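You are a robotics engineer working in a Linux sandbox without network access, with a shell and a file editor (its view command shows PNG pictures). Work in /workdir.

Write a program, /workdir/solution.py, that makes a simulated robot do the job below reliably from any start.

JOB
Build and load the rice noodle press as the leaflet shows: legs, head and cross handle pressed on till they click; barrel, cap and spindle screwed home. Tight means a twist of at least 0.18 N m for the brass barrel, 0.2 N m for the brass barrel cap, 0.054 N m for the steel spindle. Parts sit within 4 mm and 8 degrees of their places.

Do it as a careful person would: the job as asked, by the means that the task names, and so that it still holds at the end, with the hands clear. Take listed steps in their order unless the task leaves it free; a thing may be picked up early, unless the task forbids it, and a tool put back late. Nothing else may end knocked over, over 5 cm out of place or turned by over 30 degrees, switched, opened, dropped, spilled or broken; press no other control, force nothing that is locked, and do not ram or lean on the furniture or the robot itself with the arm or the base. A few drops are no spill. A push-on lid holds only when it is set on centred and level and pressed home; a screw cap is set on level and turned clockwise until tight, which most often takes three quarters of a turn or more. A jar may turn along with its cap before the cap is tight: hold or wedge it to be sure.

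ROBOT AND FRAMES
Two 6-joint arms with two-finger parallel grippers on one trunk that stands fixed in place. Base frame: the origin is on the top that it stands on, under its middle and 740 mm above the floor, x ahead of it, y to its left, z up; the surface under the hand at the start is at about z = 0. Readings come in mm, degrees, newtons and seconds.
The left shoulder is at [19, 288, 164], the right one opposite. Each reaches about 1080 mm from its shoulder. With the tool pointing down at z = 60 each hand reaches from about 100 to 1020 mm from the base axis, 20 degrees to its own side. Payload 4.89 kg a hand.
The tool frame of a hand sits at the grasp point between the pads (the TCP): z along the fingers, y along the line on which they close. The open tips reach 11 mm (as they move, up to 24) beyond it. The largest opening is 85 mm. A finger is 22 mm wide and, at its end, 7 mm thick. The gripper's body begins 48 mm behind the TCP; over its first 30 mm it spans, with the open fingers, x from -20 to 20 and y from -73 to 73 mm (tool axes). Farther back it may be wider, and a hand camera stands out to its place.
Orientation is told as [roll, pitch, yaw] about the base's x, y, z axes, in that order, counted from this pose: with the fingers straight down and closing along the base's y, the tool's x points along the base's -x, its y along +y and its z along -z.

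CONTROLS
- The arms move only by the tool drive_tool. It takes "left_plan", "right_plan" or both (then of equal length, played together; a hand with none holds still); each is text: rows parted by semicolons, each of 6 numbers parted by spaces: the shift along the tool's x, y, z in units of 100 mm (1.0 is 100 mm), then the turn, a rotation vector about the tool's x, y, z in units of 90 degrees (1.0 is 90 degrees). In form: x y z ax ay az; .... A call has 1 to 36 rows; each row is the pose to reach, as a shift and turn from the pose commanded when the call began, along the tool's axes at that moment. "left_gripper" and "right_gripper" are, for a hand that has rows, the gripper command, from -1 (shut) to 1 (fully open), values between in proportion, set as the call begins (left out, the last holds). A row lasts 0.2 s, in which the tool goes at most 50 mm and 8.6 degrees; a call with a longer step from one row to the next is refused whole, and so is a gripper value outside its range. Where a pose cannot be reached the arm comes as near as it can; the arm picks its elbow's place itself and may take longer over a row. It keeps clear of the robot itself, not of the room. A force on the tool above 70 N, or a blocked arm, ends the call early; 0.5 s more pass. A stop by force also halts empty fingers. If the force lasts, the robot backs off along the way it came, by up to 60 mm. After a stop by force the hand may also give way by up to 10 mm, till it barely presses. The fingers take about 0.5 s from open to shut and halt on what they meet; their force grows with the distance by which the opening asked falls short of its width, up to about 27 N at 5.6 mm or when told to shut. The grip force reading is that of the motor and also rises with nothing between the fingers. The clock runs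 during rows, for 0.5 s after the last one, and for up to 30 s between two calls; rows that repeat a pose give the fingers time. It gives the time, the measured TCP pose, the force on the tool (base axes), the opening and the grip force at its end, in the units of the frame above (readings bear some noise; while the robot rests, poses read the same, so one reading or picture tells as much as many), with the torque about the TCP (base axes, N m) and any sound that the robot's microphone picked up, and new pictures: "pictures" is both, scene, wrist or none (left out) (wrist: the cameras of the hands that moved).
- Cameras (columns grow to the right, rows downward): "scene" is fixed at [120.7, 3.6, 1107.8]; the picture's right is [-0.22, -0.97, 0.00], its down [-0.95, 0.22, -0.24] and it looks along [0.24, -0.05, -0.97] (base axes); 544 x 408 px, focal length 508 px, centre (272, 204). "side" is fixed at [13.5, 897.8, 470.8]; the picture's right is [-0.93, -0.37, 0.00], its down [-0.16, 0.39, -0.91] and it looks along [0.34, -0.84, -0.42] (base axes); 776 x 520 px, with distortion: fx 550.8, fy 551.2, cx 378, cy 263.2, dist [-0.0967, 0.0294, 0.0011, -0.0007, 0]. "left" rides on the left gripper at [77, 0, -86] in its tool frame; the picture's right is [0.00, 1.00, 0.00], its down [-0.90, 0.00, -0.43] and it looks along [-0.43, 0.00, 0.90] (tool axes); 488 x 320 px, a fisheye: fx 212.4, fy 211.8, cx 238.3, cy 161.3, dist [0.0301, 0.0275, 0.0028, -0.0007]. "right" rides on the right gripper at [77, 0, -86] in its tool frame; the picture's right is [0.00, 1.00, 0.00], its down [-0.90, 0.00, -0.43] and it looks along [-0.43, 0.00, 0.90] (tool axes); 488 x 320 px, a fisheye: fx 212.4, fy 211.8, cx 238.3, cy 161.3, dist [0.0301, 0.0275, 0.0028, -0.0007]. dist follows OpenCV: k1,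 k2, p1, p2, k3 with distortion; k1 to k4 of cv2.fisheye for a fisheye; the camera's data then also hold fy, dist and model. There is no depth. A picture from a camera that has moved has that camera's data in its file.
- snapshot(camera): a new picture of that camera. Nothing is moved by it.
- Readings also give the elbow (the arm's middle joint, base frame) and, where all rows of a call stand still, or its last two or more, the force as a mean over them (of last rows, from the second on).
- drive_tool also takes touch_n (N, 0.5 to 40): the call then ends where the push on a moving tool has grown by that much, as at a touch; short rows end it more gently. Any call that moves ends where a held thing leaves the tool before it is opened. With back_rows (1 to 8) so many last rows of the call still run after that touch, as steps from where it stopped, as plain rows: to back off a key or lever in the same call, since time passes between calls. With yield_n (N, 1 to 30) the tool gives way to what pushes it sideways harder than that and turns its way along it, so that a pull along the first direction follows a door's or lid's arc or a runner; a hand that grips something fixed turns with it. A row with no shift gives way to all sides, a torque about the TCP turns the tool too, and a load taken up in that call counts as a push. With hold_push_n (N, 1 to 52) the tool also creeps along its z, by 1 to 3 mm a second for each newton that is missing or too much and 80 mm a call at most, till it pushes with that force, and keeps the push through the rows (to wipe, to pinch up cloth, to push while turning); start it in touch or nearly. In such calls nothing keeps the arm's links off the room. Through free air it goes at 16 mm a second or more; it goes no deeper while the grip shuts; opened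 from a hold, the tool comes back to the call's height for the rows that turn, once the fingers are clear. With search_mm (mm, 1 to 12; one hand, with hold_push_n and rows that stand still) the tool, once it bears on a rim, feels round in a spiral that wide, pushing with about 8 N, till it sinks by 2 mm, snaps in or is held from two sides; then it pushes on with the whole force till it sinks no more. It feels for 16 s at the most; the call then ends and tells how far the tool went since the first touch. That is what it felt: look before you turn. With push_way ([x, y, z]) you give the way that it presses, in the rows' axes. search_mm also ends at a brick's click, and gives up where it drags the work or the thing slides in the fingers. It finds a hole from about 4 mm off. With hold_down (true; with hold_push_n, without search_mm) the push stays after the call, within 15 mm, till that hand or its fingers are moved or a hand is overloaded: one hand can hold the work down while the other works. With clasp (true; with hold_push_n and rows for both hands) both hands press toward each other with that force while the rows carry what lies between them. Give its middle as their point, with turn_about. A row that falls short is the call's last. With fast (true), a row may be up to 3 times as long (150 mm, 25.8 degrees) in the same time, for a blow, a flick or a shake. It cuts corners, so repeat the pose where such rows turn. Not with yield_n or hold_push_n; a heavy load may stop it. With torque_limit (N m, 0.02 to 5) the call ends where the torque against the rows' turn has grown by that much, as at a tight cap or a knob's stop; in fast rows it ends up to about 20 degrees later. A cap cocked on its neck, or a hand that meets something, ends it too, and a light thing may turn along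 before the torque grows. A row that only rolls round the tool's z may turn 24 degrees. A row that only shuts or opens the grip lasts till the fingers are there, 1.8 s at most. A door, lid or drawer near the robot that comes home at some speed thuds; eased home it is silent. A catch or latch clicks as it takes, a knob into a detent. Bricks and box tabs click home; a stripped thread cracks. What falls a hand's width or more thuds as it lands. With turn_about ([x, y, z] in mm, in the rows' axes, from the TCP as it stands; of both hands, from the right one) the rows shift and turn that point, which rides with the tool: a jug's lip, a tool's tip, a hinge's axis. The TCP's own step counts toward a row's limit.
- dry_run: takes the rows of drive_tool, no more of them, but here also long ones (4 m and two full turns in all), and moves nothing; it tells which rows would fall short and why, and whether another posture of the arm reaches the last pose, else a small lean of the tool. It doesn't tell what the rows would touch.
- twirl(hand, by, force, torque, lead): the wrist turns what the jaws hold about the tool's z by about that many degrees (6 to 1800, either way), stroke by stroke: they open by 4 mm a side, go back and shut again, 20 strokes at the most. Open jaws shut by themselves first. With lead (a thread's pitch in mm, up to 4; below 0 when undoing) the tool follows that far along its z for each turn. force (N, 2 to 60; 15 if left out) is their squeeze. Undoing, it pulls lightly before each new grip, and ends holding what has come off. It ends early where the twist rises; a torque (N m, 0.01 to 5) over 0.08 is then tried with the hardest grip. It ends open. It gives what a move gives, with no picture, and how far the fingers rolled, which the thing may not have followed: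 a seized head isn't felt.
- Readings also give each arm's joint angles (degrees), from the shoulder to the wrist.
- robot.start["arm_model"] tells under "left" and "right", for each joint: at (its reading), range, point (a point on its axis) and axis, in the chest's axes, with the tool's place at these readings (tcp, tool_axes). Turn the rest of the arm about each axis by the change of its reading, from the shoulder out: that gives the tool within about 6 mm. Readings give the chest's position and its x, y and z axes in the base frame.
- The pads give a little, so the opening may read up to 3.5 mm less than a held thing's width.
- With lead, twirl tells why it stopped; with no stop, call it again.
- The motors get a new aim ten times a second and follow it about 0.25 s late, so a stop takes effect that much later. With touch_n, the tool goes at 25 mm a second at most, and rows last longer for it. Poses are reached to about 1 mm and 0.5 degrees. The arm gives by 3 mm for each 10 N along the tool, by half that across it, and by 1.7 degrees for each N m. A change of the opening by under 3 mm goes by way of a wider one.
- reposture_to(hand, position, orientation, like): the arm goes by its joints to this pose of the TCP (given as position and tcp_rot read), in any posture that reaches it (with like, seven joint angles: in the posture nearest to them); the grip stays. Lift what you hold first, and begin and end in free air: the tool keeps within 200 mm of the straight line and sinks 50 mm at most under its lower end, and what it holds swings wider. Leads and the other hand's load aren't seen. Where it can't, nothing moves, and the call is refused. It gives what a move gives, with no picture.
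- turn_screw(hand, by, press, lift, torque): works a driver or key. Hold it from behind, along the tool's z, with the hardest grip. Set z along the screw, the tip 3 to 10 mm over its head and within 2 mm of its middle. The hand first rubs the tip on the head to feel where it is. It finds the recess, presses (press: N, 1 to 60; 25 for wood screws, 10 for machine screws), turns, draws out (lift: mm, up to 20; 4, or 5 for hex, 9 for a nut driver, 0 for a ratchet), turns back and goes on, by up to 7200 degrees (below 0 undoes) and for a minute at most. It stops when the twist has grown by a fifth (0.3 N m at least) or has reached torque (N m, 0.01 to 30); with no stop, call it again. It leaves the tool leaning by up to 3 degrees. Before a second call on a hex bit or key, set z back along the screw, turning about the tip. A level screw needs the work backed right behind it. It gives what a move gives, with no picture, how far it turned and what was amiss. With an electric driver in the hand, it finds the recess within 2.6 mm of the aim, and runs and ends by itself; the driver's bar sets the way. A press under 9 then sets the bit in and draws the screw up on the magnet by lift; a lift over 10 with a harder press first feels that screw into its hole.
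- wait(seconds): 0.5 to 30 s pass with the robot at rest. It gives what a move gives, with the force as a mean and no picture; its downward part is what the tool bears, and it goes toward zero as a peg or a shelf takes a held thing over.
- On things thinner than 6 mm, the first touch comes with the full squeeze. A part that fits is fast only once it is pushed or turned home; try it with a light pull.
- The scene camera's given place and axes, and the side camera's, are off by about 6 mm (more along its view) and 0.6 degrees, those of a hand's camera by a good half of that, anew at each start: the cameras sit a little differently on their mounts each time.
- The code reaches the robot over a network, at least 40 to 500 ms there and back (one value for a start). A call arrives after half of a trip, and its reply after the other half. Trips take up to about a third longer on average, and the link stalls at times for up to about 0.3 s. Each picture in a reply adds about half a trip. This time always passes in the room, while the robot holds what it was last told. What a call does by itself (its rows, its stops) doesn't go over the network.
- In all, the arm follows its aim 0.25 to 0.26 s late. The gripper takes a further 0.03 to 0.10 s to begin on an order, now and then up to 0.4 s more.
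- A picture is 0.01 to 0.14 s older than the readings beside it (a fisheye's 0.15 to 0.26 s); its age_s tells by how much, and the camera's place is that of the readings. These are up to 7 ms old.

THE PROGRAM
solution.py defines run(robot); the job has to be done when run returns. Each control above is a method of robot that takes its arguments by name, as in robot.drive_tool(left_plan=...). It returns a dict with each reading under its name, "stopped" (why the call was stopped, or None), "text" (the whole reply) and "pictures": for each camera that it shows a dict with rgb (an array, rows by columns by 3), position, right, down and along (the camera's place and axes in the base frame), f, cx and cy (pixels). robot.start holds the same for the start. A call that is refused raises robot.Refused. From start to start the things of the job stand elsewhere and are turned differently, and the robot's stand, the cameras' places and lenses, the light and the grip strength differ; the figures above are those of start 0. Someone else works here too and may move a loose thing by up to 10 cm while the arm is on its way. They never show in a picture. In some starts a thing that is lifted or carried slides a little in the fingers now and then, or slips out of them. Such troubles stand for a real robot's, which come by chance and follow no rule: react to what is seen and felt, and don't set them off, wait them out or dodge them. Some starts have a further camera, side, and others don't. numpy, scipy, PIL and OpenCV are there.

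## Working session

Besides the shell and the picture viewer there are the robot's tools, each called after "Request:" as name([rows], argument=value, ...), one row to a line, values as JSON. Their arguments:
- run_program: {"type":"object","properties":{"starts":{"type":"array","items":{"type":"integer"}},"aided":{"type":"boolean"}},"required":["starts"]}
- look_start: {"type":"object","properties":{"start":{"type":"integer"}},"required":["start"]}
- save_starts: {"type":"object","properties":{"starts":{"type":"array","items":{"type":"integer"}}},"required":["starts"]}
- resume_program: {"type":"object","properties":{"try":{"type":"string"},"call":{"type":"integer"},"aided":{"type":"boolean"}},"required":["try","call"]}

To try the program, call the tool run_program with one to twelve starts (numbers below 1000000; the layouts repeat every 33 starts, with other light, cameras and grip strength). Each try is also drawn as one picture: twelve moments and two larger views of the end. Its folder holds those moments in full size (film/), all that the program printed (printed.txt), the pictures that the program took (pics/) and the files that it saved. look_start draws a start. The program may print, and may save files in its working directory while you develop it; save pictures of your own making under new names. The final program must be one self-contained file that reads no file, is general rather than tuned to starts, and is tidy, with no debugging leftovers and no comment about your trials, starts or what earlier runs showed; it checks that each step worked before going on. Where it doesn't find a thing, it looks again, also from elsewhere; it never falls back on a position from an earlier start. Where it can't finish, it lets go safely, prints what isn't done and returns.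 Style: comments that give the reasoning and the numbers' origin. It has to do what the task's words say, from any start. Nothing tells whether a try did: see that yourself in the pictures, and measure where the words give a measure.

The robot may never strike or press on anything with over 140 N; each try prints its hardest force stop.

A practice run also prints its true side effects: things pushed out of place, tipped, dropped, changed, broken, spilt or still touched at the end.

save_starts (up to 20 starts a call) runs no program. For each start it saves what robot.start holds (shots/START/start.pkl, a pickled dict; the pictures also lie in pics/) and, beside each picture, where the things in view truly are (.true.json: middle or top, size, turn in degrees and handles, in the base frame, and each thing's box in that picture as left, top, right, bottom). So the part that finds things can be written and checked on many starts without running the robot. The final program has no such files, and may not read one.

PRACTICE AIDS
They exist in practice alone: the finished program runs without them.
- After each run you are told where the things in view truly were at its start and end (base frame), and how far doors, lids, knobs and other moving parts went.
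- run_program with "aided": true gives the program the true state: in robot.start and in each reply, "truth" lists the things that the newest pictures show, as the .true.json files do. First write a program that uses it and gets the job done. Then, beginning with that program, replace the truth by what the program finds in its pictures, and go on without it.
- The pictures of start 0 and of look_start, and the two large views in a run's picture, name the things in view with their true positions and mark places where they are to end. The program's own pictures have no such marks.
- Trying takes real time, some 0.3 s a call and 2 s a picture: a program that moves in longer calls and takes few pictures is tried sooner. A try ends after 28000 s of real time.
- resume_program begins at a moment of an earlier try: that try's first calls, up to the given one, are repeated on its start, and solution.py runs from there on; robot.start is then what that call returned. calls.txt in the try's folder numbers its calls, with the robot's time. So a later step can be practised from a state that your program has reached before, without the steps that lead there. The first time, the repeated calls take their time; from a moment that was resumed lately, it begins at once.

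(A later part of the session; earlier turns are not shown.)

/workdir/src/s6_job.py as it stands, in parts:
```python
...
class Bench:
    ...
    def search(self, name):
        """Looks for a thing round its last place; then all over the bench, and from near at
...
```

```bash
cd /workdir
cat > /tmp/f.py <<'E'
import re,numpy as np,sys
for s in (6,14,20,27,12):
    rows=[]
    for l in open(f'/workdir/runs/031_start{s}/log.txt'):
        m=re.search(r'drive (left|right)_plan=2r\[[^\]]*\] \| \[([^\]]*)\] \[([^\]]*)\] F\[([^\]]*)\] T\S+ w(\S+)',l)
        if m and float(m.group(5))<45:
            p,r,F=(np.array([float(v) for v in m.group(k).split(',')]) for k in (2,3,4))
            sg=1 if m.group(1)=='left' else -1
            rad=p[:2]-[60,420*sg]; d=np.linalg.norm(rad); rad/=d; tan=np.array([-rad[1],rad[0]])*sg
            rows.append((p[2]>140,d,F[:2]@rad,F[:2]@tan,F[2],round(p[0]/30)*1000+round(p[1]/30),sg))
    R=np.array(rows)
    for key in np.unique(R[:,5]+R[:,0]*.5):
        r=R[R[:,5]+R[:,0]*.5==key]
        if len(r)<5: continue
        k=r[:,2:4].T@r[:,4]/(r[:,4]@r[:,4]); res=r[:,2:4]-np.outer(r[:,4],k)
        print(s,'top' if r[0,0] else 'leg',int(r[0,6]),'d=%.0f n=%d Fmax %.0f'%(r[:,1].mean(),len(r),r[:,4].max()),k.round(2),'res',res.std(0).round(2))
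E
python3 /tmp/f.py; grep -n "TRIAL" -B40 runs/031_start14/log.txt | sed -n 45,75p | cut -c1-210
```

```text
6 leg -1 d=454 n=18 Fmax 8 [-0.17 -0.06] res [0.59 0.54]
6 leg -1 d=559 n=33 Fmax 17 [-0.22 -0.01] res [1.2  0.89]
6 leg -1 d=462 n=22 Fmax 21 [-0.17 -0.15] res [1.11 0.98]
6 leg -1 d=548 n=9 Fmax 14 [-0.32  0.11] res [1.46 0.96]
6 top -1 d=525 n=34 Fmax 23 [-0.22 -0.07] res [1.03 0.73]
6 leg -1 d=556 n=10 Fmax 13 [-0.29 -0.1 ] res [1.19 1.2 ]
6 leg -1 d=570 n=32 Fmax 18 [-0.22 -0.08] res [0.75 0.72]
14 leg -1 d=422 n=34 Fmax 19 [-0.27 -0.04] res [0.63 0.53]
14 leg -1 d=537 n=34 Fmax 18 [-0.26 -0.03] res [0.89 0.61]
14 leg -1 d=444 n=13 Fmax 14 [-0.21 -0.03] res [0.32 0.29]
14 top -1 d=494 n=33 Fmax 23 [-0.22 -0.06] res [0.92 0.62]
14 leg -1 d=523 n=12 Fmax 12 [-0.25 -0.03] res [1.   0.36]
14 leg -1 d=519 n=12 Fmax 13 [-0.28 -0.11] res [1.22 0.53]
14 leg -1 d=531 n=33 Fmax 18 [-0.26 -0.12] res [0.68 0.74]
20 leg -1 d=445 n=30 Fmax 19 [-0.28 -0.11] res [0.64 1.04]
20 leg -1 d=467 n=6 Fmax 11 [-0.27 -0.09] res [0.45 0.36]
20 leg -1 d=551 n=36 Fmax 17 [-0.27 -0.06] res [0.72 0.48]
20 top -1 d=517 n=31 Fmax 22 [-0.2  -0.01] res [1.01 0.81]
20 leg -1 d=546 n=9 Fmax 13 [-0.32 -0.03] res [0.51 0.47]
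20 leg -1 d=560 n=30 Fmax 16 [-0.23  0.  ] res [0.85 1.34]
27 leg -1 d=436 n=29 Fmax 21 [-0.27 -0.07] res [0.72 0.53]
27 leg -1 d=552 n=31 Fmax 17 [-0.2  -0.07] res [0.87 0.77]
27 leg -1 d=458 n=13 Fmax 14 [-0.17 -0.03] res [0.92 0.79]
27 top -1 d=508 n=31 Fmax 25 [-0.24 -0.05] res [0.78 0.64]
27 leg -1 d=538 n=13 Fmax 14 [-0.25 -0.12] res [1.11 0.72]
27 leg -1 d=532 n=12 Fmax 14 [-0.23 -0.13] res [0.79 0.83]
27 leg -1 d=543 n=30 Fmax 18 [-0.3   0.04] res [0.7  0.95]
12 leg -1 d=345 n=29 Fmax 20 [-0.25 -0.1 ] res [0.77 0.56]
12 leg -1 d=367 n=9 Fmax 12 [-0.22 -0.08] res [0.43 0.53]
12 leg -1 d=443 n=8 Fmax 14 [-0.32 -0.05] res [0.41 0.53]
12 leg -1 d=456 n=30 Fmax 18 [-0.28 -0.08] res [0.59 0.64]
12 top -1 d=417 n=31 Fmax 28 [-0.19 -0.05] res [0.76 0.59]
12 leg -1 d=455 n=39 Fmax 18 [-0.31 -0.1 ] res [0.75 0.71]
368-#305 t=535.4 r1.7 drive right_plan=2r[5e-05 0 0.009 0 0 0] | [282.5, 21.3, 176.2] [0.0, -0.3, 89.9] F[-0.5, -1.1, 4.7] T0.0 w40.3 f0.1 
369-#306 t=537.0 r1.9 drive right_plan=5r[-0.00025 0 -0.047 0 0 0] | [282.4, 21.1, 177.6] [0.1, -0.3, 89.9] F[0.1, 0.3, -0.6] T-0.03 w40.3 f0.0 
370-#307 t=538.9 r1.6 drive right_plan=7r[0.00047 -8e-05 -0.482 -0 0.00333 -0.00111] | [282.8, 20.9, 226.5] [0.2, 0.1, 89.9] F[0.2, -0.8, 1.1] T0.01 w40.3 f0.1 
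371-#308 t=540.4 r1.5 drive right_plan=4r[0 0 0.257 0 -0 -0] right_gripper=0.45882352941176463 | [283.0, 21.2, 201.0] [0.2, 0.1, 89.9] F[-0.3, 0.1, -0.2] T0.0 w62.2 f0.1 
372-#309 t=543.0 r2.3 drive right_plan=10r[-0 -0 0.5 -0 0 0] | [282.4, 20.6, 150.9] [0.2, 0.1, 89.9] F[-0.1, 0.7, 0.5] T0.0 w62.2 f0.0 
373-#310 t=544.5 r2.6 drive right_plan=1r[0 0 0 0 0 0] right_gripper=-1.0 | [282.3, 20.5, 150.9] [0.2, 0.1, 90.1] F[-0.6, 0.0, 0.3] T0.01 w50.2 f22.5 ['heard: pop, pop']
374-#311 t=545.9 r3.6 drive right_plan=4r[0 0 -0.02 -0 -0 0] | [282.2, 20.4, 151.0] [0.2, 0.2, 90.1] F[0.3, -0.5, -5.7] T0.0 w50.2 f22.5 
375-#312 t=547.2 r3.0 drive right_plan=4r[0 0 -0.02 0 0 0] | [282.4, 21.0, 153.0] [0.2, 0.2, 90.1] F[-0.5, -0.2, -5.3] T0.0 w50.2 f22.9 ['heard: pop']
376-#313 t=548.8 r2.8 drive right_plan=5r[0 0 -0.03 0 0 0] | [282.4, 20.9, 156.0] [0.2, 0.2, 90.1] F[0.2, -0.5, -5.6] T-0.02 w50.2 f23.1 
377-#314 t=550.6 r3.0 drive right_plan=6r[-0 0 -0.05 0 0 0] | [282.4, 21.0, 162.9] [0.2, 0.1, 90.1] F[0.9, -0.3, -6.1] T0.0 w50.2 f23.3 
378-#315 t=553.2 r5.5 drive touch_n=18 right_plan=12r[0 0 0.17 0 0 0] | [282.4, 20.4, 150.6] [0.3, 0.2, 90.1] F[-0.4, 0.5, -5.7] T-0.04 w50.2 f22.0 ['heard: snap', "stopped in row 10 (right hand): the force on 
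379-#316 t=554.2 r1.6 drive right_plan=1r[0 0 0 0 0 0] right_gripper=0.45882352941176463 | [282.4, 20.5, 150.7] [0.2, 0.1, 90.1] F[-0.5, 0.6, 0.7] T0.01 w61.7 f0.2 ['heard: pop']
380-#317 t=556.4 r1.8 drive right_plan=8r[0 0 -0.5 0 0 0] | [282.3, 21.5, 200.3] [0.2, 0.2, 90.0] F[0.5, -0.1, -0.1] T0.0 w61.7 f0.0 
381-#318 t=558.8 r2.4 drive right_plan=7r[-0.629 0.355 0.436 0.00333 -0.00223 0.00111] right_gripper=-1.0 | [246.6, 83.5, 157.1] [-0.3, 0.0, 90.0] F[-0.9, -0.9, -0.7] T-0.06 w0.0 f19.1 
382-#319 t=560.8 r1.8 drive right_plan=7r[-0 0 0.46 0 -0 -0] | [247.1, 84.0, 111.0] [-0.3, 0.0, 90.0] F[0.6, -0.1, -0.7] T0.02 w0.0 f18.5 
383-#320 t=561.6 r1.0 drive right_plan=1r[0.00493 0.00214 0.0004 0 0 0] | [246.5, 82.8, 111.0] [-0.3, 0.0, 90.0] F[0.3, -0.2, 0.7] T0.02 w0.0 f18.6 
384-#321 t=563.7 r3.0 drive touch_n=2.5 right_plan=17r[-0.00493 -0.00214 0.12 -0 0 0] | [246.5, 82.6, 106.8] [-0.3, 0.0, 90.0] F[0.1, -0.7, 0.5] T0.0 w0.0 f18.9 ['heard: snap', "stopped in row 8 (right hand): t
385-#322 t=564.6 r2.3 drive right_plan=2r[0 5e-05 0.009 0 0 0] | [246.5, 82.6, 106.8] [-0.3, 0.0, 90.0] F[0.6, -0.1, -0.1] T0.03 w0.0 f18.6 
386-#323 t=565.6 r4.6 drive right_plan=2r[0 5e-05 0.009 0 0 0] | [246.5, 82.6, 106.8] [-0.3, 0.0, 90.0] F[-0.7, 0.0, 1.9] T0.01 w0.0 f18.2 
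387-#324 t=566.6 r1.9 drive right_plan=2r[0 5e-05 0.009 0 0 0] | [246.5, 82.6, 106.7] [-0.3, 0.0, 90.0] F[-1.9, -1.7, 5.1] T0.0 w0.0 f18.6 
388-#325 t=568.1 r2.4 drive right_plan=5r[0 -0.00025 -0.047 0 0 0] | [246.4, 82.7, 108.9] [-0.3, 0.0, 90.0] F[0.6, -0.5, -0.6] T-0.01 w0.0 f18.6 
389-#326 t=570.1 r2.5 drive right_plan=7r[-0.00695 -0.00547 -0.481 -0.00333 0 0] | [246.8, 83.5, 157.2] [0.1, 0.0, 90.0] F[-0.3, -0.4, 0.3] T0.01 w0.0 f18.5 
390-#327 t=573.0 r2.8 drive right_plan=10r[1.25 -0.00208 1e-05 -0 0 0.333] right_gripper=-1.0 | [247.1, -40.7, 157.4] [0.1, 0.0, 60.1] F[1.9, 1.0, 0.0] T-0.02 w0.0 f18.9 
391-#328 t=575.0 r1.8 drive right_plan=7r[-0 -0 0.46 0 -0 -0] | [247.0, -41.3, 111.8] [0.1, 0.0, 60.1] F[0.9, 0.4, 0.0] T-0.01 w0.0 f18.6 
392-#329 t=577.4 r2.4 drive touch_n=2.5 right_plan=17r[0 0 0.12 -0 0 0] | [247.5, -41.2, 107.0] [0.1, 0.0, 60.1] F[-0.2, 0.0, 0.0] T-0.03 w0.0 f18.2 ['heard: snap', "stopped in row 9 (right hand): the force on 
393-#330 t=578.3 r2.3 drive right_plan=2r[0 -2e-05 0.009 0 0 0] | [247.5, -41.2, 107.0] [0.1, 0.0, 60.1] F[-0.7, -1.7, 2.8] T0.02 w0.0 f18.3 
394-#331 t=579.3 r2.0 drive right_plan=2r[0 -2e-05 0.009 0 0 0] | [247.5, -41.2, 107.0] [0.1, 0.0, 60.1] F[0.0, -1.1, 5.9] T0.01 w0.0 f18.4 
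395-#332 t=580.3 r1.9 drive right_plan=2r[0 -2e-05 0.009 0 0 0] | [247.5, -41.2, 107.0] [0.1, 0.0, 60.1] F[-0.7, -2.0, 5.5] T0.0 w0.0 f18.5 
396-#333 t=581.9 r2.9 drive right_plan=5r[0 8e-05 -0.047 0 0 0] | [247.4, -41.2, 108.3] [0.1, 0.0, 60.1] F[0.2, 0.6, 0.1] T-0.02 w0.0 f18.5 
397-#334 t=583.9 r1.7 drive right_plan=7r[0.00432 0.00409 -0.479 0.00111 -0 0.00111] | [246.3, -41.2, 156.5] [0.1, 0.0, 60.1] F[0.4, -0.1, -0.2] T-0.03 w0.0 f18.0 
398-#335 t=587.1 r2.7 drive right_plan=11r[-1.08 -0.622 0.00639 -0 0 0.333] right_gripper=-1.0 | [354.5, 21.0, 156.4] [-0.1, 0.1, 30.0] F[0.1, -0.7, -0.7] T0.01 w0.0 f18.4 
```

```bash
cd /workdir && for s in 8 18 22 24; do echo "== $s"; grep -v -E "press |lower True|  seated|\] seated|confirm base|load 0\.[4-9]|load 1" runs/030_start$s/notes.txt | cut -c1-330 | tail -22; done; echo == 15; cut -c1-500 runs/031_start15/notes.txt
```

```text
== 8
[181|398] RAISE the barrel can't be grasped where it is
[181|398] TROUBLE []
[181|398] SEARCH barrel
[185|417] found barrel [ 220.8 -446.1   25.1] 1.08 tilt 92 err[-0.2  0.9  0.1] tilt 92/90
[189|426] inspect barrel 0.95 tilt 92 err[-0.1  0.4 -0.2] tilt 92/90
[189|426] RAISE the barrel can't be grasped where it is
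[189|426] TROUBLE []
[189|426] SEARCH barrel
[193|445] found barrel [ 220.9 -446.1   25.2] 1.03 tilt 91 err[-0.1  0.9  0.2] tilt 91/90
[197|453] inspect barrel 0.90 tilt 92 err[-0.3  0.4 -0. ] tilt 92/90
[197|453] RAISE the barrel can't be grasped where it is
[197|453] TROUBLE []
[197|453] SEARCH barrel
[201|475] found barrel [ 220.4 -446.6   24.6] 1.02 tilt 91 err[-0.6  0.4 -0.4] tilt 91/90
[205|484] inspect barrel 0.97 tilt 92 err[-0.2  0.3 -0.3] tilt 92/90
[205|484] RAISE the barrel can't be grasped where it is
[205|484] TROUBLE []
[205|484] SEARCH barrel
[209|507] found barrel [ 220.3 -446.5   24.6] 1.02 tilt 91 err[-0.7  0.5 -0.4] tilt 91/90
[213|516] inspect barrel 0.99 tilt 92 err[-0.1  0.4 -0.2] tilt 92/90
[213|516] RAISE the barrel can't be grasped where it is
[215|540] END real 1182 cpu 237 rss 329 vm
== 18
[186|415] RAISE the barrel can't be grasped where it is
[186|415] TROUBLE []
[186|415] SEARCH barrel
[190|438] found barrel [ 401.7 -442.    23.2] 1.29 tilt 88 err[ 0.7  0.  -1.8] tilt 88/90
[194|447] inspect barrel 1.57 tilt 90 err[ 0.8  0.6 -0.6] tilt 90/90
[194|447] RAISE the barrel can't be grasped where it is
[194|447] TROUBLE []
[194|447] SEARCH barrel
[198|466] found barrel [ 401.9 -442.    23.1] 1.26 tilt 88 err[ 0.9  0.  -1.9] tilt 88/90
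[202|476] inspect barrel 1.54 tilt 90 err[ 0.8  0.5 -0.7] tilt 90/90
[202|476] RAISE the barrel can't be grasped where it is
[202|476] TROUBLE []
[202|476] SEARCH barrel
[206|498] found barrel [ 401.7 -441.8   23.5] 1.26 tilt 88 err[ 0.7  0.2 -1.5] tilt 88/90
[210|507] inspect barrel 1.56 tilt 90 err[ 0.9  0.5 -0.6] tilt 90/90
[210|507] RAISE the barrel can't be grasped where it is
[210|507] TROUBLE []
[210|507] SEARCH barrel
[214|528] found barrel [ 401.3 -441.9   23.4] 1.26 tilt 88 err[ 0.3  0.1 -1.6] tilt 88/90
[218|537] inspect barrel 1.52 tilt 89 err[ 0.8  0.6 -0.6] tilt 89/90
[218|537] RAISE the barrel can't be grasped where it is
[219|557] END real 1145 cpu 235 rss 327 vm
== 22
[69|213] RAISE the leg 1 can't be grasped where it is
[69|213] TROUBLE []
[69|213] SEARCH leg 1
[73|249] found leg 1 [355.7  25.8   7.3] 1.12 tilt 88 err[-0.3 -0.2 -1.7] tilt 88/90
[77|257] inspect leg 1 1.09 tilt 88 err[-0.4 -0.2 -1.6] tilt 88/90
[77|257] RAISE the leg 1 can't be grasped where it is
[77|257] TROUBLE []
[77|257] SEARCH leg 1
[81|293] found leg 1 [355.5  25.8   7.5] 1.09 tilt 92 err[-0.5 -0.2 -1.5] tilt 92/90
[85|300] inspect leg 1 1.12 tilt 92 err[-0.7 -0.3 -0.9] tilt 92/90
[85|300] RAISE the leg 1 can't be grasped where it is
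[85|300] TROUBLE []
[85|300] SEARCH leg 1
[89|336] found leg 1 [355.6  25.8   7.8] 1.12 tilt 89 err[-0.4 -0.2 -1.2] tilt 89/90
[93|343] inspect leg 1 1.11 tilt 88 err[-0.6 -0.2 -1.2] tilt 88/90
[93|343] RAISE the leg 1 can't be grasped where it is
[93|343] TROUBLE []
[93|343] SEARCH leg 1
[97|379] found leg 1 [355.4  25.8   7.6] 1.12 tilt 92 err[-0.6 -0.2 -1.4] tilt 92/90
[101|386] inspect leg 1 1.16 tilt 92 err[-0.6 -0.2 -1.6] tilt 92/90
[101|386] RAISE the leg 1 can't be grasped where it is
[102|422] END real 1185 cpu 371 rss 339 vm
== 24
[125|284] TROUBLE [('head', array([342.7,  12.6, 210.3]))]
[126|286] ASIDE head
[126|286] RAISE there is no room to put the head down
[126|286] TROUBLE [('head', array([342.1,  13.3, 240.1]))]
[127|288] ASIDE head
[127|288] RAISE there is no room to put the head down
[127|288] TROUBLE [('head', array([343.1,  12.3, 269.7]))]
[128|290] ASIDE head
[128|290] RAISE there is no room to put the head down
[128|290] TROUBLE [('head', array([342.7,  12.4, 300.1]))]
[129|293] ASIDE head
[129|293] RAISE there is no room to put the head down
[129|293] TROUBLE [('head', array([342.4,  12.2, 330.5]))]
[130|295] ASIDE head
[130|295] RAISE there is no room to put the head down
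[130|295] TROUBLE [('head', array([343. ,  12.2, 360.1]))]
[131|297] !! ['the left forearm leant on something, up to 63 N', 'stopped in row 5 (left hand): the arm was blocked (forearm on something outside); the commanded pose is now the measured one']
[131|297] ASIDE head
[131|297] RAISE there is no room to put the head down
[132|301] !! ['the left forearm leant on something, up to 44 N', 'stopped in row 3 (left hand): the arm was blocked (forearm on something outside); the commanded pose is now the measured one']
[133|311] !! ['the left forearm leant on something, up to 6 N']
[133|311] END real 806 cpu 100 rss 326 vm
== 15
[36|68] survey -675.0 480.0 doubted {'spindle'} [array([-0.5,  1.9, -3.9,  0.2, -0.2, -0.2]), array([-0.6,  3.5,  1.2,  0.1,  0.2,  0.3])] leaflet [ 616. -159.  132.] 1.22; base [341. -87.  10.] 1.00; left board [313. 201.  12.] 1.08; right board [ 328. -341.   17.] 1.43; leg 1 [408. 116.  50.] 0.59; leg 2 [404. 186.  50.] 0.73; leg 3 [400. 256.  50.] 0.74; disc [ 237. -251.   23.] 0.80; handle [ 323. -395.   27.] 0.97; head [513. 253.  11.] 0.71; dish [154. 188.  16.] 0.99 t11; barrel [ 391. -2
[36|68] SEARCH spindle
[124|303] RAISE the spindle is nowhere to be seen
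[125|322] END real 590 cpu 129 rss 470 vm
```

```bash
cd /workdir && head -22 runs/030_start22/notes.txt | cut -c1-260; echo; grep -n -E "head" runs/030_start24/notes.txt | head -12 | cut -c1-420; echo; grep -E "head" runs/030_start28/notes.txt | sed -n 2,14p| cut -c1-220; echo; grep -E "barrel|RAISE|SLIP" runs/030_start13/notes.txt | sed -n 2,22p| cut -c1-200; for s in 8 18; do head -1 runs/030_start$s/notes.txt | cut -c1-40; done
```

```text
[36|66] survey -675.0 480.0 doubted set() [array([-1.4,  3.1, -0.7,  0.1,  0.2, -0.2]), array([-0.2,  4.1,  3.6,  0.1,  0.3, -0.5])] leaflet [602. -99. 132.] 1.06; base [319. -76.  10.] 0.99; left board [326. 237.  12.] 1.12; right board [ 335. -341.   17.] 1.
[36|66] PLAN leg 1 left ((50, 14), 345, 0, 0) 1 
[38|100] confirm leg 1 0.66 moved 0.3 err[ 0.4  0.  -0.2] tilt 0/0
[44|113] !! ['stopped in row 7 (left hand): the held thing left the tool; the commanded pose is now the measured one']
[44|113] RAISE the leg 1 has slipped out of the fingers
[44|113] SLIP [('leg 1', array([400.5, -30.2, 136.7]))]
[45|115] SEARCH leg 1
[49|120] found leg 1 [355.9  26.5   6.5] 0.91 tilt 93 err[-0.1  0.5 -2.5] tilt 93/90
[53|127] inspect leg 1 1.11 tilt 90 err[-0.2 -0.1 -1.2] tilt 90/90
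[53|127] RAISE the leg 1 can't be grasped where it is
[53|127] TROUBLE []
[53|127] SEARCH leg 1
[57|163] found leg 1 [355.8  25.6   7.7] 1.05 tilt 89 err[-0.2 -0.4 -1.3] tilt 89/90
[61|170] inspect leg 1 1.18 tilt 89 err[-0.6 -0.4 -0.9] tilt 89/90
[61|170] RAISE the leg 1 can't be grasped where it is
[61|170] TROUBLE []
[61|170] SEARCH leg 1
[65|206] found leg 1 [355.5  25.8   7.3] 1.10 tilt 92 err[-0.5 -0.2 -1.7] tilt 92/90
[69|213] inspect leg 1 1.16 tilt 92 err[-0.5 -0.4 -1.7] tilt 92/90
[69|213] RAISE the leg 1 can't be grasped where it is
[69|213] TROUBLE []
[69|213] SEARCH leg 1

1:[36|72] survey -575.0 480.0 doubted set() [array([-1.8,  1.8, -2.5,  0.6, -0.5, -0.1]), array([-1.8, -0.4,  3.8, -0.2,  0.1, -0.2])] leaflet [612. -84. 132.] 0.90; base [338.  20.  10.] 1.04; left board [329. 331.  12.] 1.05; right board [ 328. -240.   17.] 1.29; leg 1 [418. 239.  50.] 0.60; leg 2 [419. 309.  50.] 0.61; leg 3 [420. 379.  50.] 0.64; disc [ 238. -151.   22.] 1.05; handle [ 323. -295.   26.] 1.12; hea
26:[113|247] inspect head 0.68 tilt 8 err[ 0.9  0.4 -6. ] tilt 8/9
27:[113|247] PLAN head left ((17, 6), 300, 45, 0) 71 
28:[115|260] confirm head 0.51 moved 0.2 err[ 0.9  0.3 -6.2] tilt 8/9
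31:[123|277] RAISE the head can't be put in as it is held
32:[123|277] TROUBLE [('head', array([343.3,  12.2, 149.6]))]
33:[124|281] ASIDE head
34:[124|281] RAISE there is no room to put the head down
35:[124|281] TROUBLE [('head', array([342.8,  12.8, 180.6]))]
36:[125|284] ASIDE head
37:[125|284] RAISE there is no room to put the head down
38:[125|284] TROUBLE [('head', array([342.7,  12.6, 210.3]))]

[110|233] PLAN head left ((17, 6), 300, 30, 0) 47 
[112|238] confirm head 0.79 moved 0.4 err[ 0.2  0.1 -0.8] tilt 0/0
[121|255] RAISE the head is not in the fingers as it was taken
[121|255] TROUBLE [('head', array([255.9,  29.3, 150.5]))]
[122|259] ASIDE head
[128|272] SEARCH head
[132|278] found head [237.5 280.4  23.2] 0.87 tilt 0 err[-0.7  0.3 -0.8] tilt 0/0
[132|278] PLAN head left ((17, 6), 255, 15, 0) 24 
[134|288] confirm head 0.96 moved 0.8 err[ 0.   0.3 -1.3] tilt 0/0
[153|319] seated head err[ 0.3  0.1 -1.5] tilt 0/0 calls 1 popped 0

[167|360] inspect barrel 1.21 tilt 90 err[ 0.4 -0.2 -1.3] tilt 90/90
[167|360] PLAN barrel right ((42, 8), 285, -60, 0) 87 
[170|382] confirm barrel 1.14 moved 1.9 err[ 1.4  1.8 -1.3] tilt 90/90
[177|397] RAISE the barrel has slipped out of the fingers
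[177|397] SLIP [('barrel', array([433. , -36.5, 210.4]))]
[178|399] SEARCH barrel
[182|405] found barrel [460.3   3.8  25.2] 1.00 tilt 90 err[ 1.3  0.8 -0.8] tilt 90/90
[186|414] inspect barrel 1.14 tilt 91 err[ 0.7  1.5 -1.2] tilt 91/90
[186|414] PLAN barrel right ((42, 8), 270, -75, 0) 103 
[188|425] confirm barrel 1.35 moved 0.6 err[ 0.9  1.  -1.1] tilt 91/90
[252|540] screwed barrel twists [0.02, 0.05, 0.03, 0.0, 0.05, 0.04, 0.14, 0.44] popped 4
[253|540] seated barrel err[ 0.7 -0.4 -2.1] tilt 0/0 calls 1 popped 4
[298|636] RAISE the piston has slipped out of the fingers
[298|636] SLIP [('piston', array([ 171.3, -191.3,   70.9]))]
[36|66] survey -565.0 510.0 doubted set(
[36|67] survey -570.0 480.0 doubted set(
```

```bash
cd /workdir && cat src/s3_vision.py
```

```text
# ---------------------------------------------------------------------------------- seeing

# Colour classes: mean and spread of log(R/G), log(B/G) and log(G), each less the table's value.
COLOURS = {
    "table": ((0.00, -0.01, -0.10), (0.035, 0.035, 0.35)),
    "board": ((0.37, -0.22, 0.00), (0.05, 0.05, 0.35)),
    "green": ((-0.16, -0.02, -0.55), (0.07, 0.05, 0.30)),
    "brass": ((0.42, -0.70, -0.20), (0.14, 0.22, 0.50)),
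    "brown": ((0.49, -0.20, -0.55), (0.05, 0.07, 0.35)),
    "pale": ((0.19, 0.04, 0.10), (0.06, 0.07, 0.55)),
    "sheen": ((0.06, 0.01, 0.20), (0.035, 0.035, 0.25)),
    "dark": ((0.15, 0.03, -1.60), (0.08, 0.08, 0.35)),
}
CLASSES = list(COLOURS)
PIXEL = 1 / 212.0  # the angle that a pixel of a hand camera spans
FAINT_EDGE = 0.06  # relative change per pixel; the wood's grain and the noise give half of it
EDGE_NOISE = 1.5  # pixels; well over one edge's scatter, as neighbouring lines err alike


class Camera:
    """What is learnt about a hand camera: the error of its mount and the table's colour in it."""

    def __init__(self):
        self.error = np.eye(4)
        self.play = np.diag([4, 4, 4, 0.4, 0.4, 0.4])
        self.table = None


class View:
    """One picture of a hand camera, with the robot's own shape as it stood."""

    def __init__(self, picture, camera, spheres):
        self.camera, self.picture = camera, picture
        self.given = shift(picture["position"])
        axes = np.array([picture[name] for name in ("right", "down", "along")], float).T
        self.given[:3, :3] = Rotation.from_matrix(axes).as_matrix()
        self.rgb = np.asarray(picture["rgb"], np.float32) + 6
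        self.chances = None
        self.robot_depth = np.full(self.rgb.shape[:2], 9999, np.float32)
        depths = np.linalg.norm(spheres[:, :3] - self.eye, axis=1)
        columns, rows, _ = self.project(spheres[:, :3])
        for k in np.argsort(-depths):
            size = 1.08 * np.arcsin(min(1, spheres[k, 3] / depths[k])) / PIXEL
            cv2.circle(self.robot_depth, (int(columns[k]), int(rows[k])), int(size + 1), depths[k], -1)

    @property
    def pose(self):
        return self.given @ self.camera.error

    @property
    def eye(self):
        return self.pose[:3, 3]

    def project(self, points):
        """Pixel columns and rows, and whether they lie within the lens's image circle."""
        x, y, z = np.moveaxis(apply(inverse(self.pose), points), -1, 0)
        lens, aside = self.picture, np.hypot(x, y) + 1e-9
        angle = np.minimum(np.arctan2(aside, z), 1.5)
        bent = angle * np.polyval([*lens["dist"][::-1], 1], angle ** 2) / aside
        column, row = lens["cx"] + lens["f"] * bent * x, lens["cy"] + lens["fy"] * bent * y
        height, width = self.rgb.shape[:2]
        inside = (angle < 1.09) & (abs(2 * column - width) < width - 6) \
            & (abs(2 * row - height) < height - 6)
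        return column.astype(np.float32), row.astype(np.float32), inside

    def sample(self, image, points):
        column, row, inside = self.project(points)
        shape = (-1, column.shape[-1])
        values = cv2.remap(image, column.reshape(shape), row.reshape(shape), cv2.INTER_LINEAR,
                           borderMode=cv2.BORDER_REPLICATE)
        return values.reshape(column.shape + image.shape[2:]), inside

    def sees(self, points, things=()):
        """Which points lie in the picture, hidden neither by the robot nor by one of the things."""
        column, row, free = self.project(points)
        rays = points - self.eye
        length = np.linalg.norm(rays, axis=-1)
        free[free] = self.robot_depth[row[free].astype(int), column[free].astype(int)] > length[free]
        for thing in things:
            if free.any():
                free[free] = thing.first_hit(self.eye, rays[free]) > 1 - 1.5 / length[free]
        return free

    def log_colours(self):
        red, green, blue = np.log(cv2.GaussianBlur(self.rgb, (0, 0), 0.7)).transpose(2, 0, 1)
        return np.dstack([red - green, blue - green, green])

    def bench_colours(self):
        x, y = np.meshgrid(np.arange(100, 700, 8.0), np.arange(-520, 460, 8.0))
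        points = np.dstack([x, y, 0 * x])
        return self.sample(self.log_colours(), points)[0][self.sees(points)]

    def classes(self):
        """For each pixel, the chance of each colour class, out of 255."""
        if self.chances is None:
            bench, table = self.bench_colours(), self.camera.table.copy()
            same = bench[np.abs(bench - table)[:, :2].max(1) < 0.04]
            if len(same) > 100:
                table[2] = np.median(same[:, 2])
            colours = (self.log_colours() - table).astype(np.float32)
            odds = [(1 + (((colours - mean) / spread) ** 2).sum(-1) / 8) ** -5.5 / np.prod(spread)
                    for mean, spread in np.array(list(COLOURS.values()), np.float32)]
            self.chances = (255 * np.array(odds) / (np.sum(odds, 0) + 1)).round().astype(np.uint8)
            # Where wood and green blur into each other, a thin pale seam arises.
            pale = self.chances[CLASSES.index("pale")]
            pale[:] = cv2.morphologyEx(pale, cv2.MORPH_OPEN, np.ones((3, 3)))
        return self.chances


def learn_table_colour(views):
    """The table is the largest even patch among the greener half of what lies on the bench."""
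    colours = np.vstack([view.bench_colours() for view in views])
    greener = colours[colours[:, 0] < np.percentile(colours[:, 0], 50)][::7]
    alike = np.abs(greener[:, None, :2] - greener[::20, :2]).max(-1) < 0.025
    views[0].camera.table = np.median(greener[alike[:, alike.sum(0).argmax()]], 0)


class Scan:
    """How likely an edge is, on short lines across a thing's outline, out to reach pixels."""

    def __init__(self, thing, view, others, reach):
        scale = np.linalg.norm(thing.centre - view.eye) * PIXEL
        points, out, tangents, border, colours = thing.outline(
            view.eye, max(2.5 * scale, thing.radius / 25))
        keep = view.sees(points, others)
        self.points, self.out, self.border = points[keep], out[keep], border[keep]
        self.thing, self.view, self.count, self.share = thing, view, keep.sum(), keep.mean()
        if not self.count:
            return
        self.scale = np.linalg.norm(self.points - view.eye, axis=1) * PIXEL
        self.offsets = np.arange(-reach, reach + 0.1, 0.5)
        across = self.scale[:, None] * self.out
        line = self.points[:, None] + across[:, None] * self.offsets[:, None]
        aside = (self.scale[:, None] * tangents[keep])[:, None]
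        rgb, inside = view.sample(view.rgb, np.array([line - aside, line, line + aside]))
        rgb = rgb.mean(0)
        change = ndimage.gaussian_filter1d(rgb, 1.0, 1, 1) / ndimage.gaussian_filter1d(rgb, 8, 1)
        light = change.mean(-1)
        # A change of hue counts threefold, as a shadow's edge has none.
        edge = 2 * np.sqrt(light ** 2 + 9 * ((change - light[..., None]) ** 2).sum(-1)) + 1e-6
        crest = (edge / ndimage.maximum_filter1d(edge, 5, 1)) ** 12
        column, row, _ = view.project(line)
        own = ndimage.map_coordinates(view.classes(), np.broadcast_arrays(
            colours[keep][:, None], row, column), float, order=1, mode="nearest") / 255
        self.contrast = ndimage.correlate1d(own, np.r_[[0.25] * 4, 0, 0, 0, [-0.25] * 4], 1)
        tint = np.where(self.border[:, None], 0.4 + 0.6 * np.clip(self.contrast, 0, 1), 0.6)
        self.odds = inside.all(0) * crest * tint * edge ** 2 / (edge ** 2 + FAINT_EDGE ** 2)

    def slopes(self, pivot):
        """How many pixels each line's edge moves for a mm of shift or a degree of turn."""
        turning = np.radians(np.cross(self.points - pivot, self.out))
        return np.hstack([self.out, turning]) / self.scale[:, None]

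    def evidence(self, blur):
        """The log odds that the edge lies at each offset rather than anywhere on its line."""
        odds = ndimage.gaussian_filter1d(self.odds, 2 * blur, 1) + 0.03
        return np.log(odds / odds.mean(1, keepdims=True)) \
            + 0.5 * self.border[:, None] * self.contrast


def scans_of(thing, views, others, reach):
    near = [other for other in others if other is not thing
            and np.linalg.norm(other.centre - thing.centre) < other.radius + thing.radius + 80]
    scans = [Scan(thing, view, near, reach) for view in views]
    return [scan for scan in scans if scan.count > 5]


def moved(pose, pivot, step):
    return shift(pivot + step[:3]) @ turn(step[3:]) @ shift(-pivot) @ pose


def rate(thing, views, others=()):
    """Sets the thing's score: the mean evidence along its outline, and its weight: their sum."""
    values = [scan.evidence(0.6)[:, len(scan.offsets) // 2] for scan in scans_of(thing, views, others, 7)]
    values = np.concatenate(values + [np.zeros(10)])
    thing.score, thing.weight = values.mean(), values.sum()
    return thing.score


def slide(thing, views, others, steps, reach=12):
    """Moves the thing by the one of the steps (shift, turn) that the pictures bear out best."""
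    total = np.zeros(len(steps))
    for scan in scans_of(thing, views, others, reach):
        evidence = np.pad(scan.evidence(1.0), ((0, 0), (1, 1)))
        places = np.rint(2 * (scan.slopes(thing.centre) @ steps.T + reach) + 1).astype(int)
        total += np.take_along_axis(evidence, np.clip(places, 0, evidence.shape[1] - 1), 1).sum(0)
    thing.pose = moved(thing.pose, thing.centre, steps[total.argmax()])
    return total.max()


def grid(x=0, y=0, z=0, yaw=0, step=2.0):
    """Steps for slide, out to so many mm and degrees."""
    spans = [np.arange(-(span // step), span // step + 1) * step for span in (x, y, z, 0, 0, yaw)]
    return np.array(list(itertools.product(*spans)))


def adjust(things, views, others=(), cameras=(), blurs=(2.0, 1.0, 0.6)):
    """Least squares on the edges for the things' poses and the cameras' mounts. Each line's edge
    is the mean of its odds under a bell that narrows from round to round. A thing's play, the
    spreads of its six freedoms as columns, says how far it may stray from where it began."""
    bodies = [*things, *cameras]
    begun = [body.error if body in cameras else body.pose for body in bodies]
    for blur in blurs:
        scans = [scan for thing in things
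                 for scan in scans_of(thing, views, [*things, *others], 2 + 2.5 * blur)]
        if not scans:
            return
        slopes = np.zeros((sum(scan.count for scan in scans), len(bodies), 6))
        for scan, end in zip(scans, np.cumsum([scan.count for scan in scans])):
            rows, view = slice(end - scan.count, end), scan.view
            slopes[rows, bodies.index(scan.thing)] = scan.slopes(scan.thing.centre)
            if view.camera in cameras:
                slopes[rows, bodies.index(view.camera)] = \
                    -scan.slopes(view.eye) @ np.kron(np.eye(2), view.pose[:3, :3])
        slopes = slopes.reshape(len(slopes), -1)
        odds, offsets = np.vstack([scan.odds for scan in scans]), scans[0].offsets
        strayed, spread = [], np.zeros((6 * len(bodies),) * 2)
        for k, (body, first) in enumerate(zip(bodies, begun)):
            if body in cameras:
                strayed += [*body.error[:3, 3], *turn_of(body.error)]
            else:
                change = body.pose @ inverse(first)
                strayed += [*body.centre - apply(inverse(change), body.centre), *turn_of(change)]
            spread[6 * k:6 * k + 6, 6 * k:6 * k + 6] = body.play @ body.play.T + 1e-6 * np.eye(6)
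        stiffness, step = np.linalg.inv(spread), np.zeros(6 * len(bodies))
        for width in np.geomspace(blur, 0.6 * blur + 0.15, 8):
            near = odds * np.exp(-0.5 * ((offsets - (slopes @ step)[:, None]) / width) ** 2)
            found = near.sum(1) + 1e-9
            weighted = slopes.T * (found / (found + 0.3)) / EDGE_NOISE ** 2
            step = np.linalg.solve(weighted @ slopes + stiffness,
                                   weighted @ (near @ offsets / found) - stiffness @ strayed)
        for body, part in zip(bodies, step.reshape(-1, 6)):
            if body in cameras:
                body.error = body.error @ shift(part[:3]) @ turn(part[3:])
            else:
                body.pose = moved(body.pose, body.centre, part)


# ---------------------------------------------------------------------------------- finding

class Votes:
    """A grid of points over the bench, and how well the views agree on a colour at each."""

    def __init__(self, views, low, high, step):
        self.views, self.step = views, step
        x, y, self.heights = map(np.arange, low, high, (step, step, 1.5 * step))
        self.points = np.stack(np.meshgrid(self.heights, x, y, indexing="ij"), -1)[..., (1, 2, 0)]
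        self.pixels = np.zeros((len(views), *self.points.shape[:3]), np.int32)  # 0 where unseen
        for (k, view), (level, points) in itertools.product(enumerate(views), enumerate(self.points)):
            column, row, _ = view.project(points)
            self.pixels[k, level] = view.sees(points) * (np.rint(row) * view.rgb.shape[1] + np.rint(column))

    def of(self, colour, known=()):
        """The votes for a colour. Pixels that the known things account for speak neither for nor
        against it. The geometric mean carves away what only one line of sight supports."""
        rims = [apply(thing.pose @ solid.pose, solid.edges(1e4 * X, 6.0)[0])
                for thing in known for solid in thing.solids if solid.colour == colour]
        total, count = 0.5 * np.log(0.25), 0.5
        for view, pixels in zip(self.views, self.pixels):
            chances = view.classes()[CLASSES.index(colour)] / np.float32(255)
            for column, row, inside in map(view.project, rims):
                if inside.any():
                    hull = cv2.convexHull(np.c_[column, row].round().astype(np.int32))
                    cv2.polylines(cv2.fillConvexPoly(chances, hull, 0.1), [hull], True, 0.1, 4)
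            logs = np.log(0.15 + chances).ravel()
            logs[0] = 0
            total, count = total + logs[pixels], count + (pixels > 0)
        return (np.exp(total / count) - 0.15).astype(np.float32)

    def match(self, thing, votes):
        """For each place on the bench: the votes inside the thing less those round it."""
        span = self.step * np.arange(-(thing.radius // self.step) - 4, thing.radius // self.step + 5)
        points = np.stack(np.meshgrid(self.heights, span, span, indexing="ij"), -1)[..., (1, 2, 0)]
        points[..., :2] += thing.centre[:2]
        distance = thing.distance(points, 3.7 * self.step)
        inside = distance < 0.6 * self.step
        if thing.kind in ("leg", "spindle"):  # their sides mirror the bench; only the tops are pale
            inside[:-2] &= ~inside[2:]
        around = (distance > 1.7 * self.step) & (distance < 3.7 * self.step)
        around &= inside.any((1, 2), keepdims=True)
        pattern = inside / (inside.sum() + 1e-9) - around / (around.sum() + 1e-9)
        return sum(cv2.filter2D(votes[level], -1, pattern[level], borderType=cv2.BORDER_CONSTANT)
                   for level in np.flatnonzero(pattern.any((1, 2))))

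    def seeds(self, kind, poses, allowed, known):
        """Things of that kind in one of the poses, shifted over the bench; best matches first."""
        things = [Thing(kind, pose) for pose in poses]
        votes = self.of(SHAPES[kind][-1 if kind == "handle" else 0].colour, known)
        matches = np.array([self.match(thing, votes) for thing in things]) * allowed
        for _ in range(10):
            k, i, j = np.unravel_index(matches.argmax(), matches.shape)
            if matches[k, i, j] < 0.04:
                return
            place = self.points[0, i, j]
            yield Thing(kind, shift((place - things[k].centre) * (X + Y)) @ poses[k])
            alike = [angle_between(pose[:3, 2], poses[k][:3, 2]) < 40 for pose in poses]
            near = np.linalg.norm(self.points[0] - place, axis=-1) < 0.8 * things[k].radius
            matches *= 1 - np.outer(alike, near).reshape(matches.shape)


# How far a part leans with one side on a board's edge: 12 mm over most of its foot's width.
LEANS = {"dish": 16, "head": 7, "disc": 18, "barrel": 16, "dough": 25, "piston": 28, "cap": 16}
POST_LEVELS = {"disc": 20, "handle": 19, "leg": 14}
ROLLERS = ("barrel", "dough", "piston", "leg", "spindle")
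# A true fit scores 0.5 to 1.4, one on some other thing 0.3 at the most.
FAIR_SCORE, POOR_SCORE = 0.4, 0.3


def levels_of(kind):
    return (0,) if kind in FIXTURES else {0, 12, POST_LEVELS.get(kind, 0)}


def lowest(thing):
    return thing.surface(4.0)[:, 2].min()


def resting_poses(kind, fallen=False):
    """The ways a thing can rest on the bench; one that has fallen may lie any way up."""
    if kind in FIXTURES:
        return [turn(yaw * Z) for yaw in ((0,) if kind == "base" else range(-24, 25, 4))]
    yaws = {"head": range(0, 120, 8), "handle": range(0, 180, 12)}.get(kind, (0,))
    turns = [turn(yaw * Z) for yaw in yaws]
    if fallen and kind in ("dish", "head", "cap", "handle", "spindle"):
        turns += [upright @ turn(180 * X) for upright in turns]
    if kind in ROLLERS or kind == "handle" and fallen:
        # The spindle lies on its knob and its tip, 9 degrees off the level.
        turns += [turn(yaw * Z) @ turn((81 if kind == "spindle" else 90) * X)
                  for yaw in range(0, 360 if kind in ("spindle", "handle") else 180, 15)]
    return [shift(0, 0, level - lowest(Thing(kind, pose))) @ pose for pose in turns
            for level in (levels_of(kind) if tilt_of(pose) < 1 else (0, 12))]


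def nearest_views(thing, views, count):
    probes = thing.centre + 0.4 * thing.radius * np.array([X, -X, Y, -Y, 0 * Z])
    views = [view for view in views if view.sees(probes).sum() >= 3]
    return sorted(views, key=lambda view: np.linalg.norm(view.eye - thing.centre))[:count]


def refine(thing, views, others, blurs=(2.0, 1.0, 0.6)):
    """Fits a thing on the bench. One that may stand flat there is fitted so, which is finer."""
    thing.play = FLAT if thing.kind in FIXTURES else LOOSE
    adjust([thing], views, others, blurs=blurs)
    rate(thing, views, others)
    if thing.kind in FIXTURES or tilt_of(thing.pose) > 25:
        return
    for level in sorted(levels_of(thing.kind), key=lambda level: abs(level - thing.pose[2, 3]))[:2]:
        flat = Thing(thing.kind, shift(*thing.centre[:2], level) @ turn(yaw_of(thing.pose) * Z))
        adjust([flat], views, others, blurs=blurs[-2:])
        boards = [other for other in others if "board" in other.kind]
        sunk = level == 0 and any(b.distance(flat.surface(4.0)).min() < -2.5 for b in boards)
        borne = level == 0 or any(b.distance(flat.pose[None, :3, 3])[0] < 6 for b in boards)
        if borne and not sunk and rate(flat, views, others) > 0.8 * thing.score:
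            thing.pose, thing.play, thing.score, thing.weight = flat.pose, FLAT, flat.score, flat.weight
            return


def variants(seed):
    """What the colours don't tell apart: the base's turn, a part's lean or which end is which."""
    steps = [0 * Z]
    if seed.kind == "base":
        steps = [yaw * Z for yaw in range(0, 120, 8)]
    elif seed.kind in LEANS and abs(seed.pose[2, 2]) > 0.9:
        steps += [LEANS[seed.kind] * heading(angle) for angle in range(0, 360, 45)]
    elif seed.kind in ROLLERS and abs(seed.pose[2, 2]) < 0.5:
        steps += [yaw * Z for yaw in (-12, 12) + (180,) * (seed.kind == "spindle")]
    return [Thing(seed.kind, moved(seed.pose, seed.centre, np.r_[0, 0, 0, step])) for step in steps]


def plausible(thing, others):
    """Whether a thing rests on the bench, is in nothing else and is no picture on the leaflet."""
    points = thing.surface(4.0)
    for other in others:
        apart = np.linalg.norm(other.centre - thing.centre) / min(other.radius, thing.radius, 40)
        if (other.distance(points) < -4).mean() > 0.1 or apart < 0.7 and other.kind not in FIXTURES \
                or other.kind == "leaflet" and other.distance(thing.centre[None])[0] < 7:
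            return False
    return -4 < points[:, 2].min() < 26


def fit_from(seed, views, others):
    """The best fit near a seed."""
    near, fixture = nearest_views(seed, views, 4), seed.kind in FIXTURES
    steps = grid(10, 10, 0, 4) if fixture else grid(6, 6, 6, 4 * (seed.kind in ("head", "handle")))
    tries = variants(seed)
    if seed.kind == "dish":  # a leaning bowl's votes are up to 20 mm off its middle
        for thing in tries:
            slide(thing, near[:2], others, grid(18, 18, 6, 0, 3.0), 22)
    tries = sorted(tries, key=lambda thing: -slide(thing, near[:2], others, steps))[:2]
    for thing in tries:
        refine(thing, near, others, (4.0,) * fixture + (2.0, 1.0, 0.6))
        thing.views = list(views)
    return max(tries, key=lambda thing: thing.weight)


def find(kind, votes, others, allowed=True, fallen=False, least=FAIR_SCORE):
    """The thing of that kind that the views bear out best, or None. After a fair fit, only
    other postures at the same place are still tried."""
    best = None
    for seed in votes.seeds(kind, resting_poses(kind, fallen), allowed, others):
        fair = best is not None and best.score > least + 0.1
        if fair and (kind in FIXTURES or np.linalg.norm(seed.centre - best.centre) > 15):
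            continue
        thing = fit_from(seed, votes.views, others)
        if thing.score > least and plausible(thing, others) and (not best or thing.weight > best.weight):
            best = thing
    return best


def table_edges(views):
    """The y of the table's right and left edges: where its colour ends along most of its depth."""
    votes = Votes(views, (130, -860, 0), (450, 860, 1), 5)
    green = np.percentile(votes.of("table")[0], 75, axis=0) > 0.3
    y = votes.points[0, 0, :, 1][ndimage.binary_opening(green, np.ones(4))]
    return y.min(initial=-520.0), y.max(initial=480.0)
```

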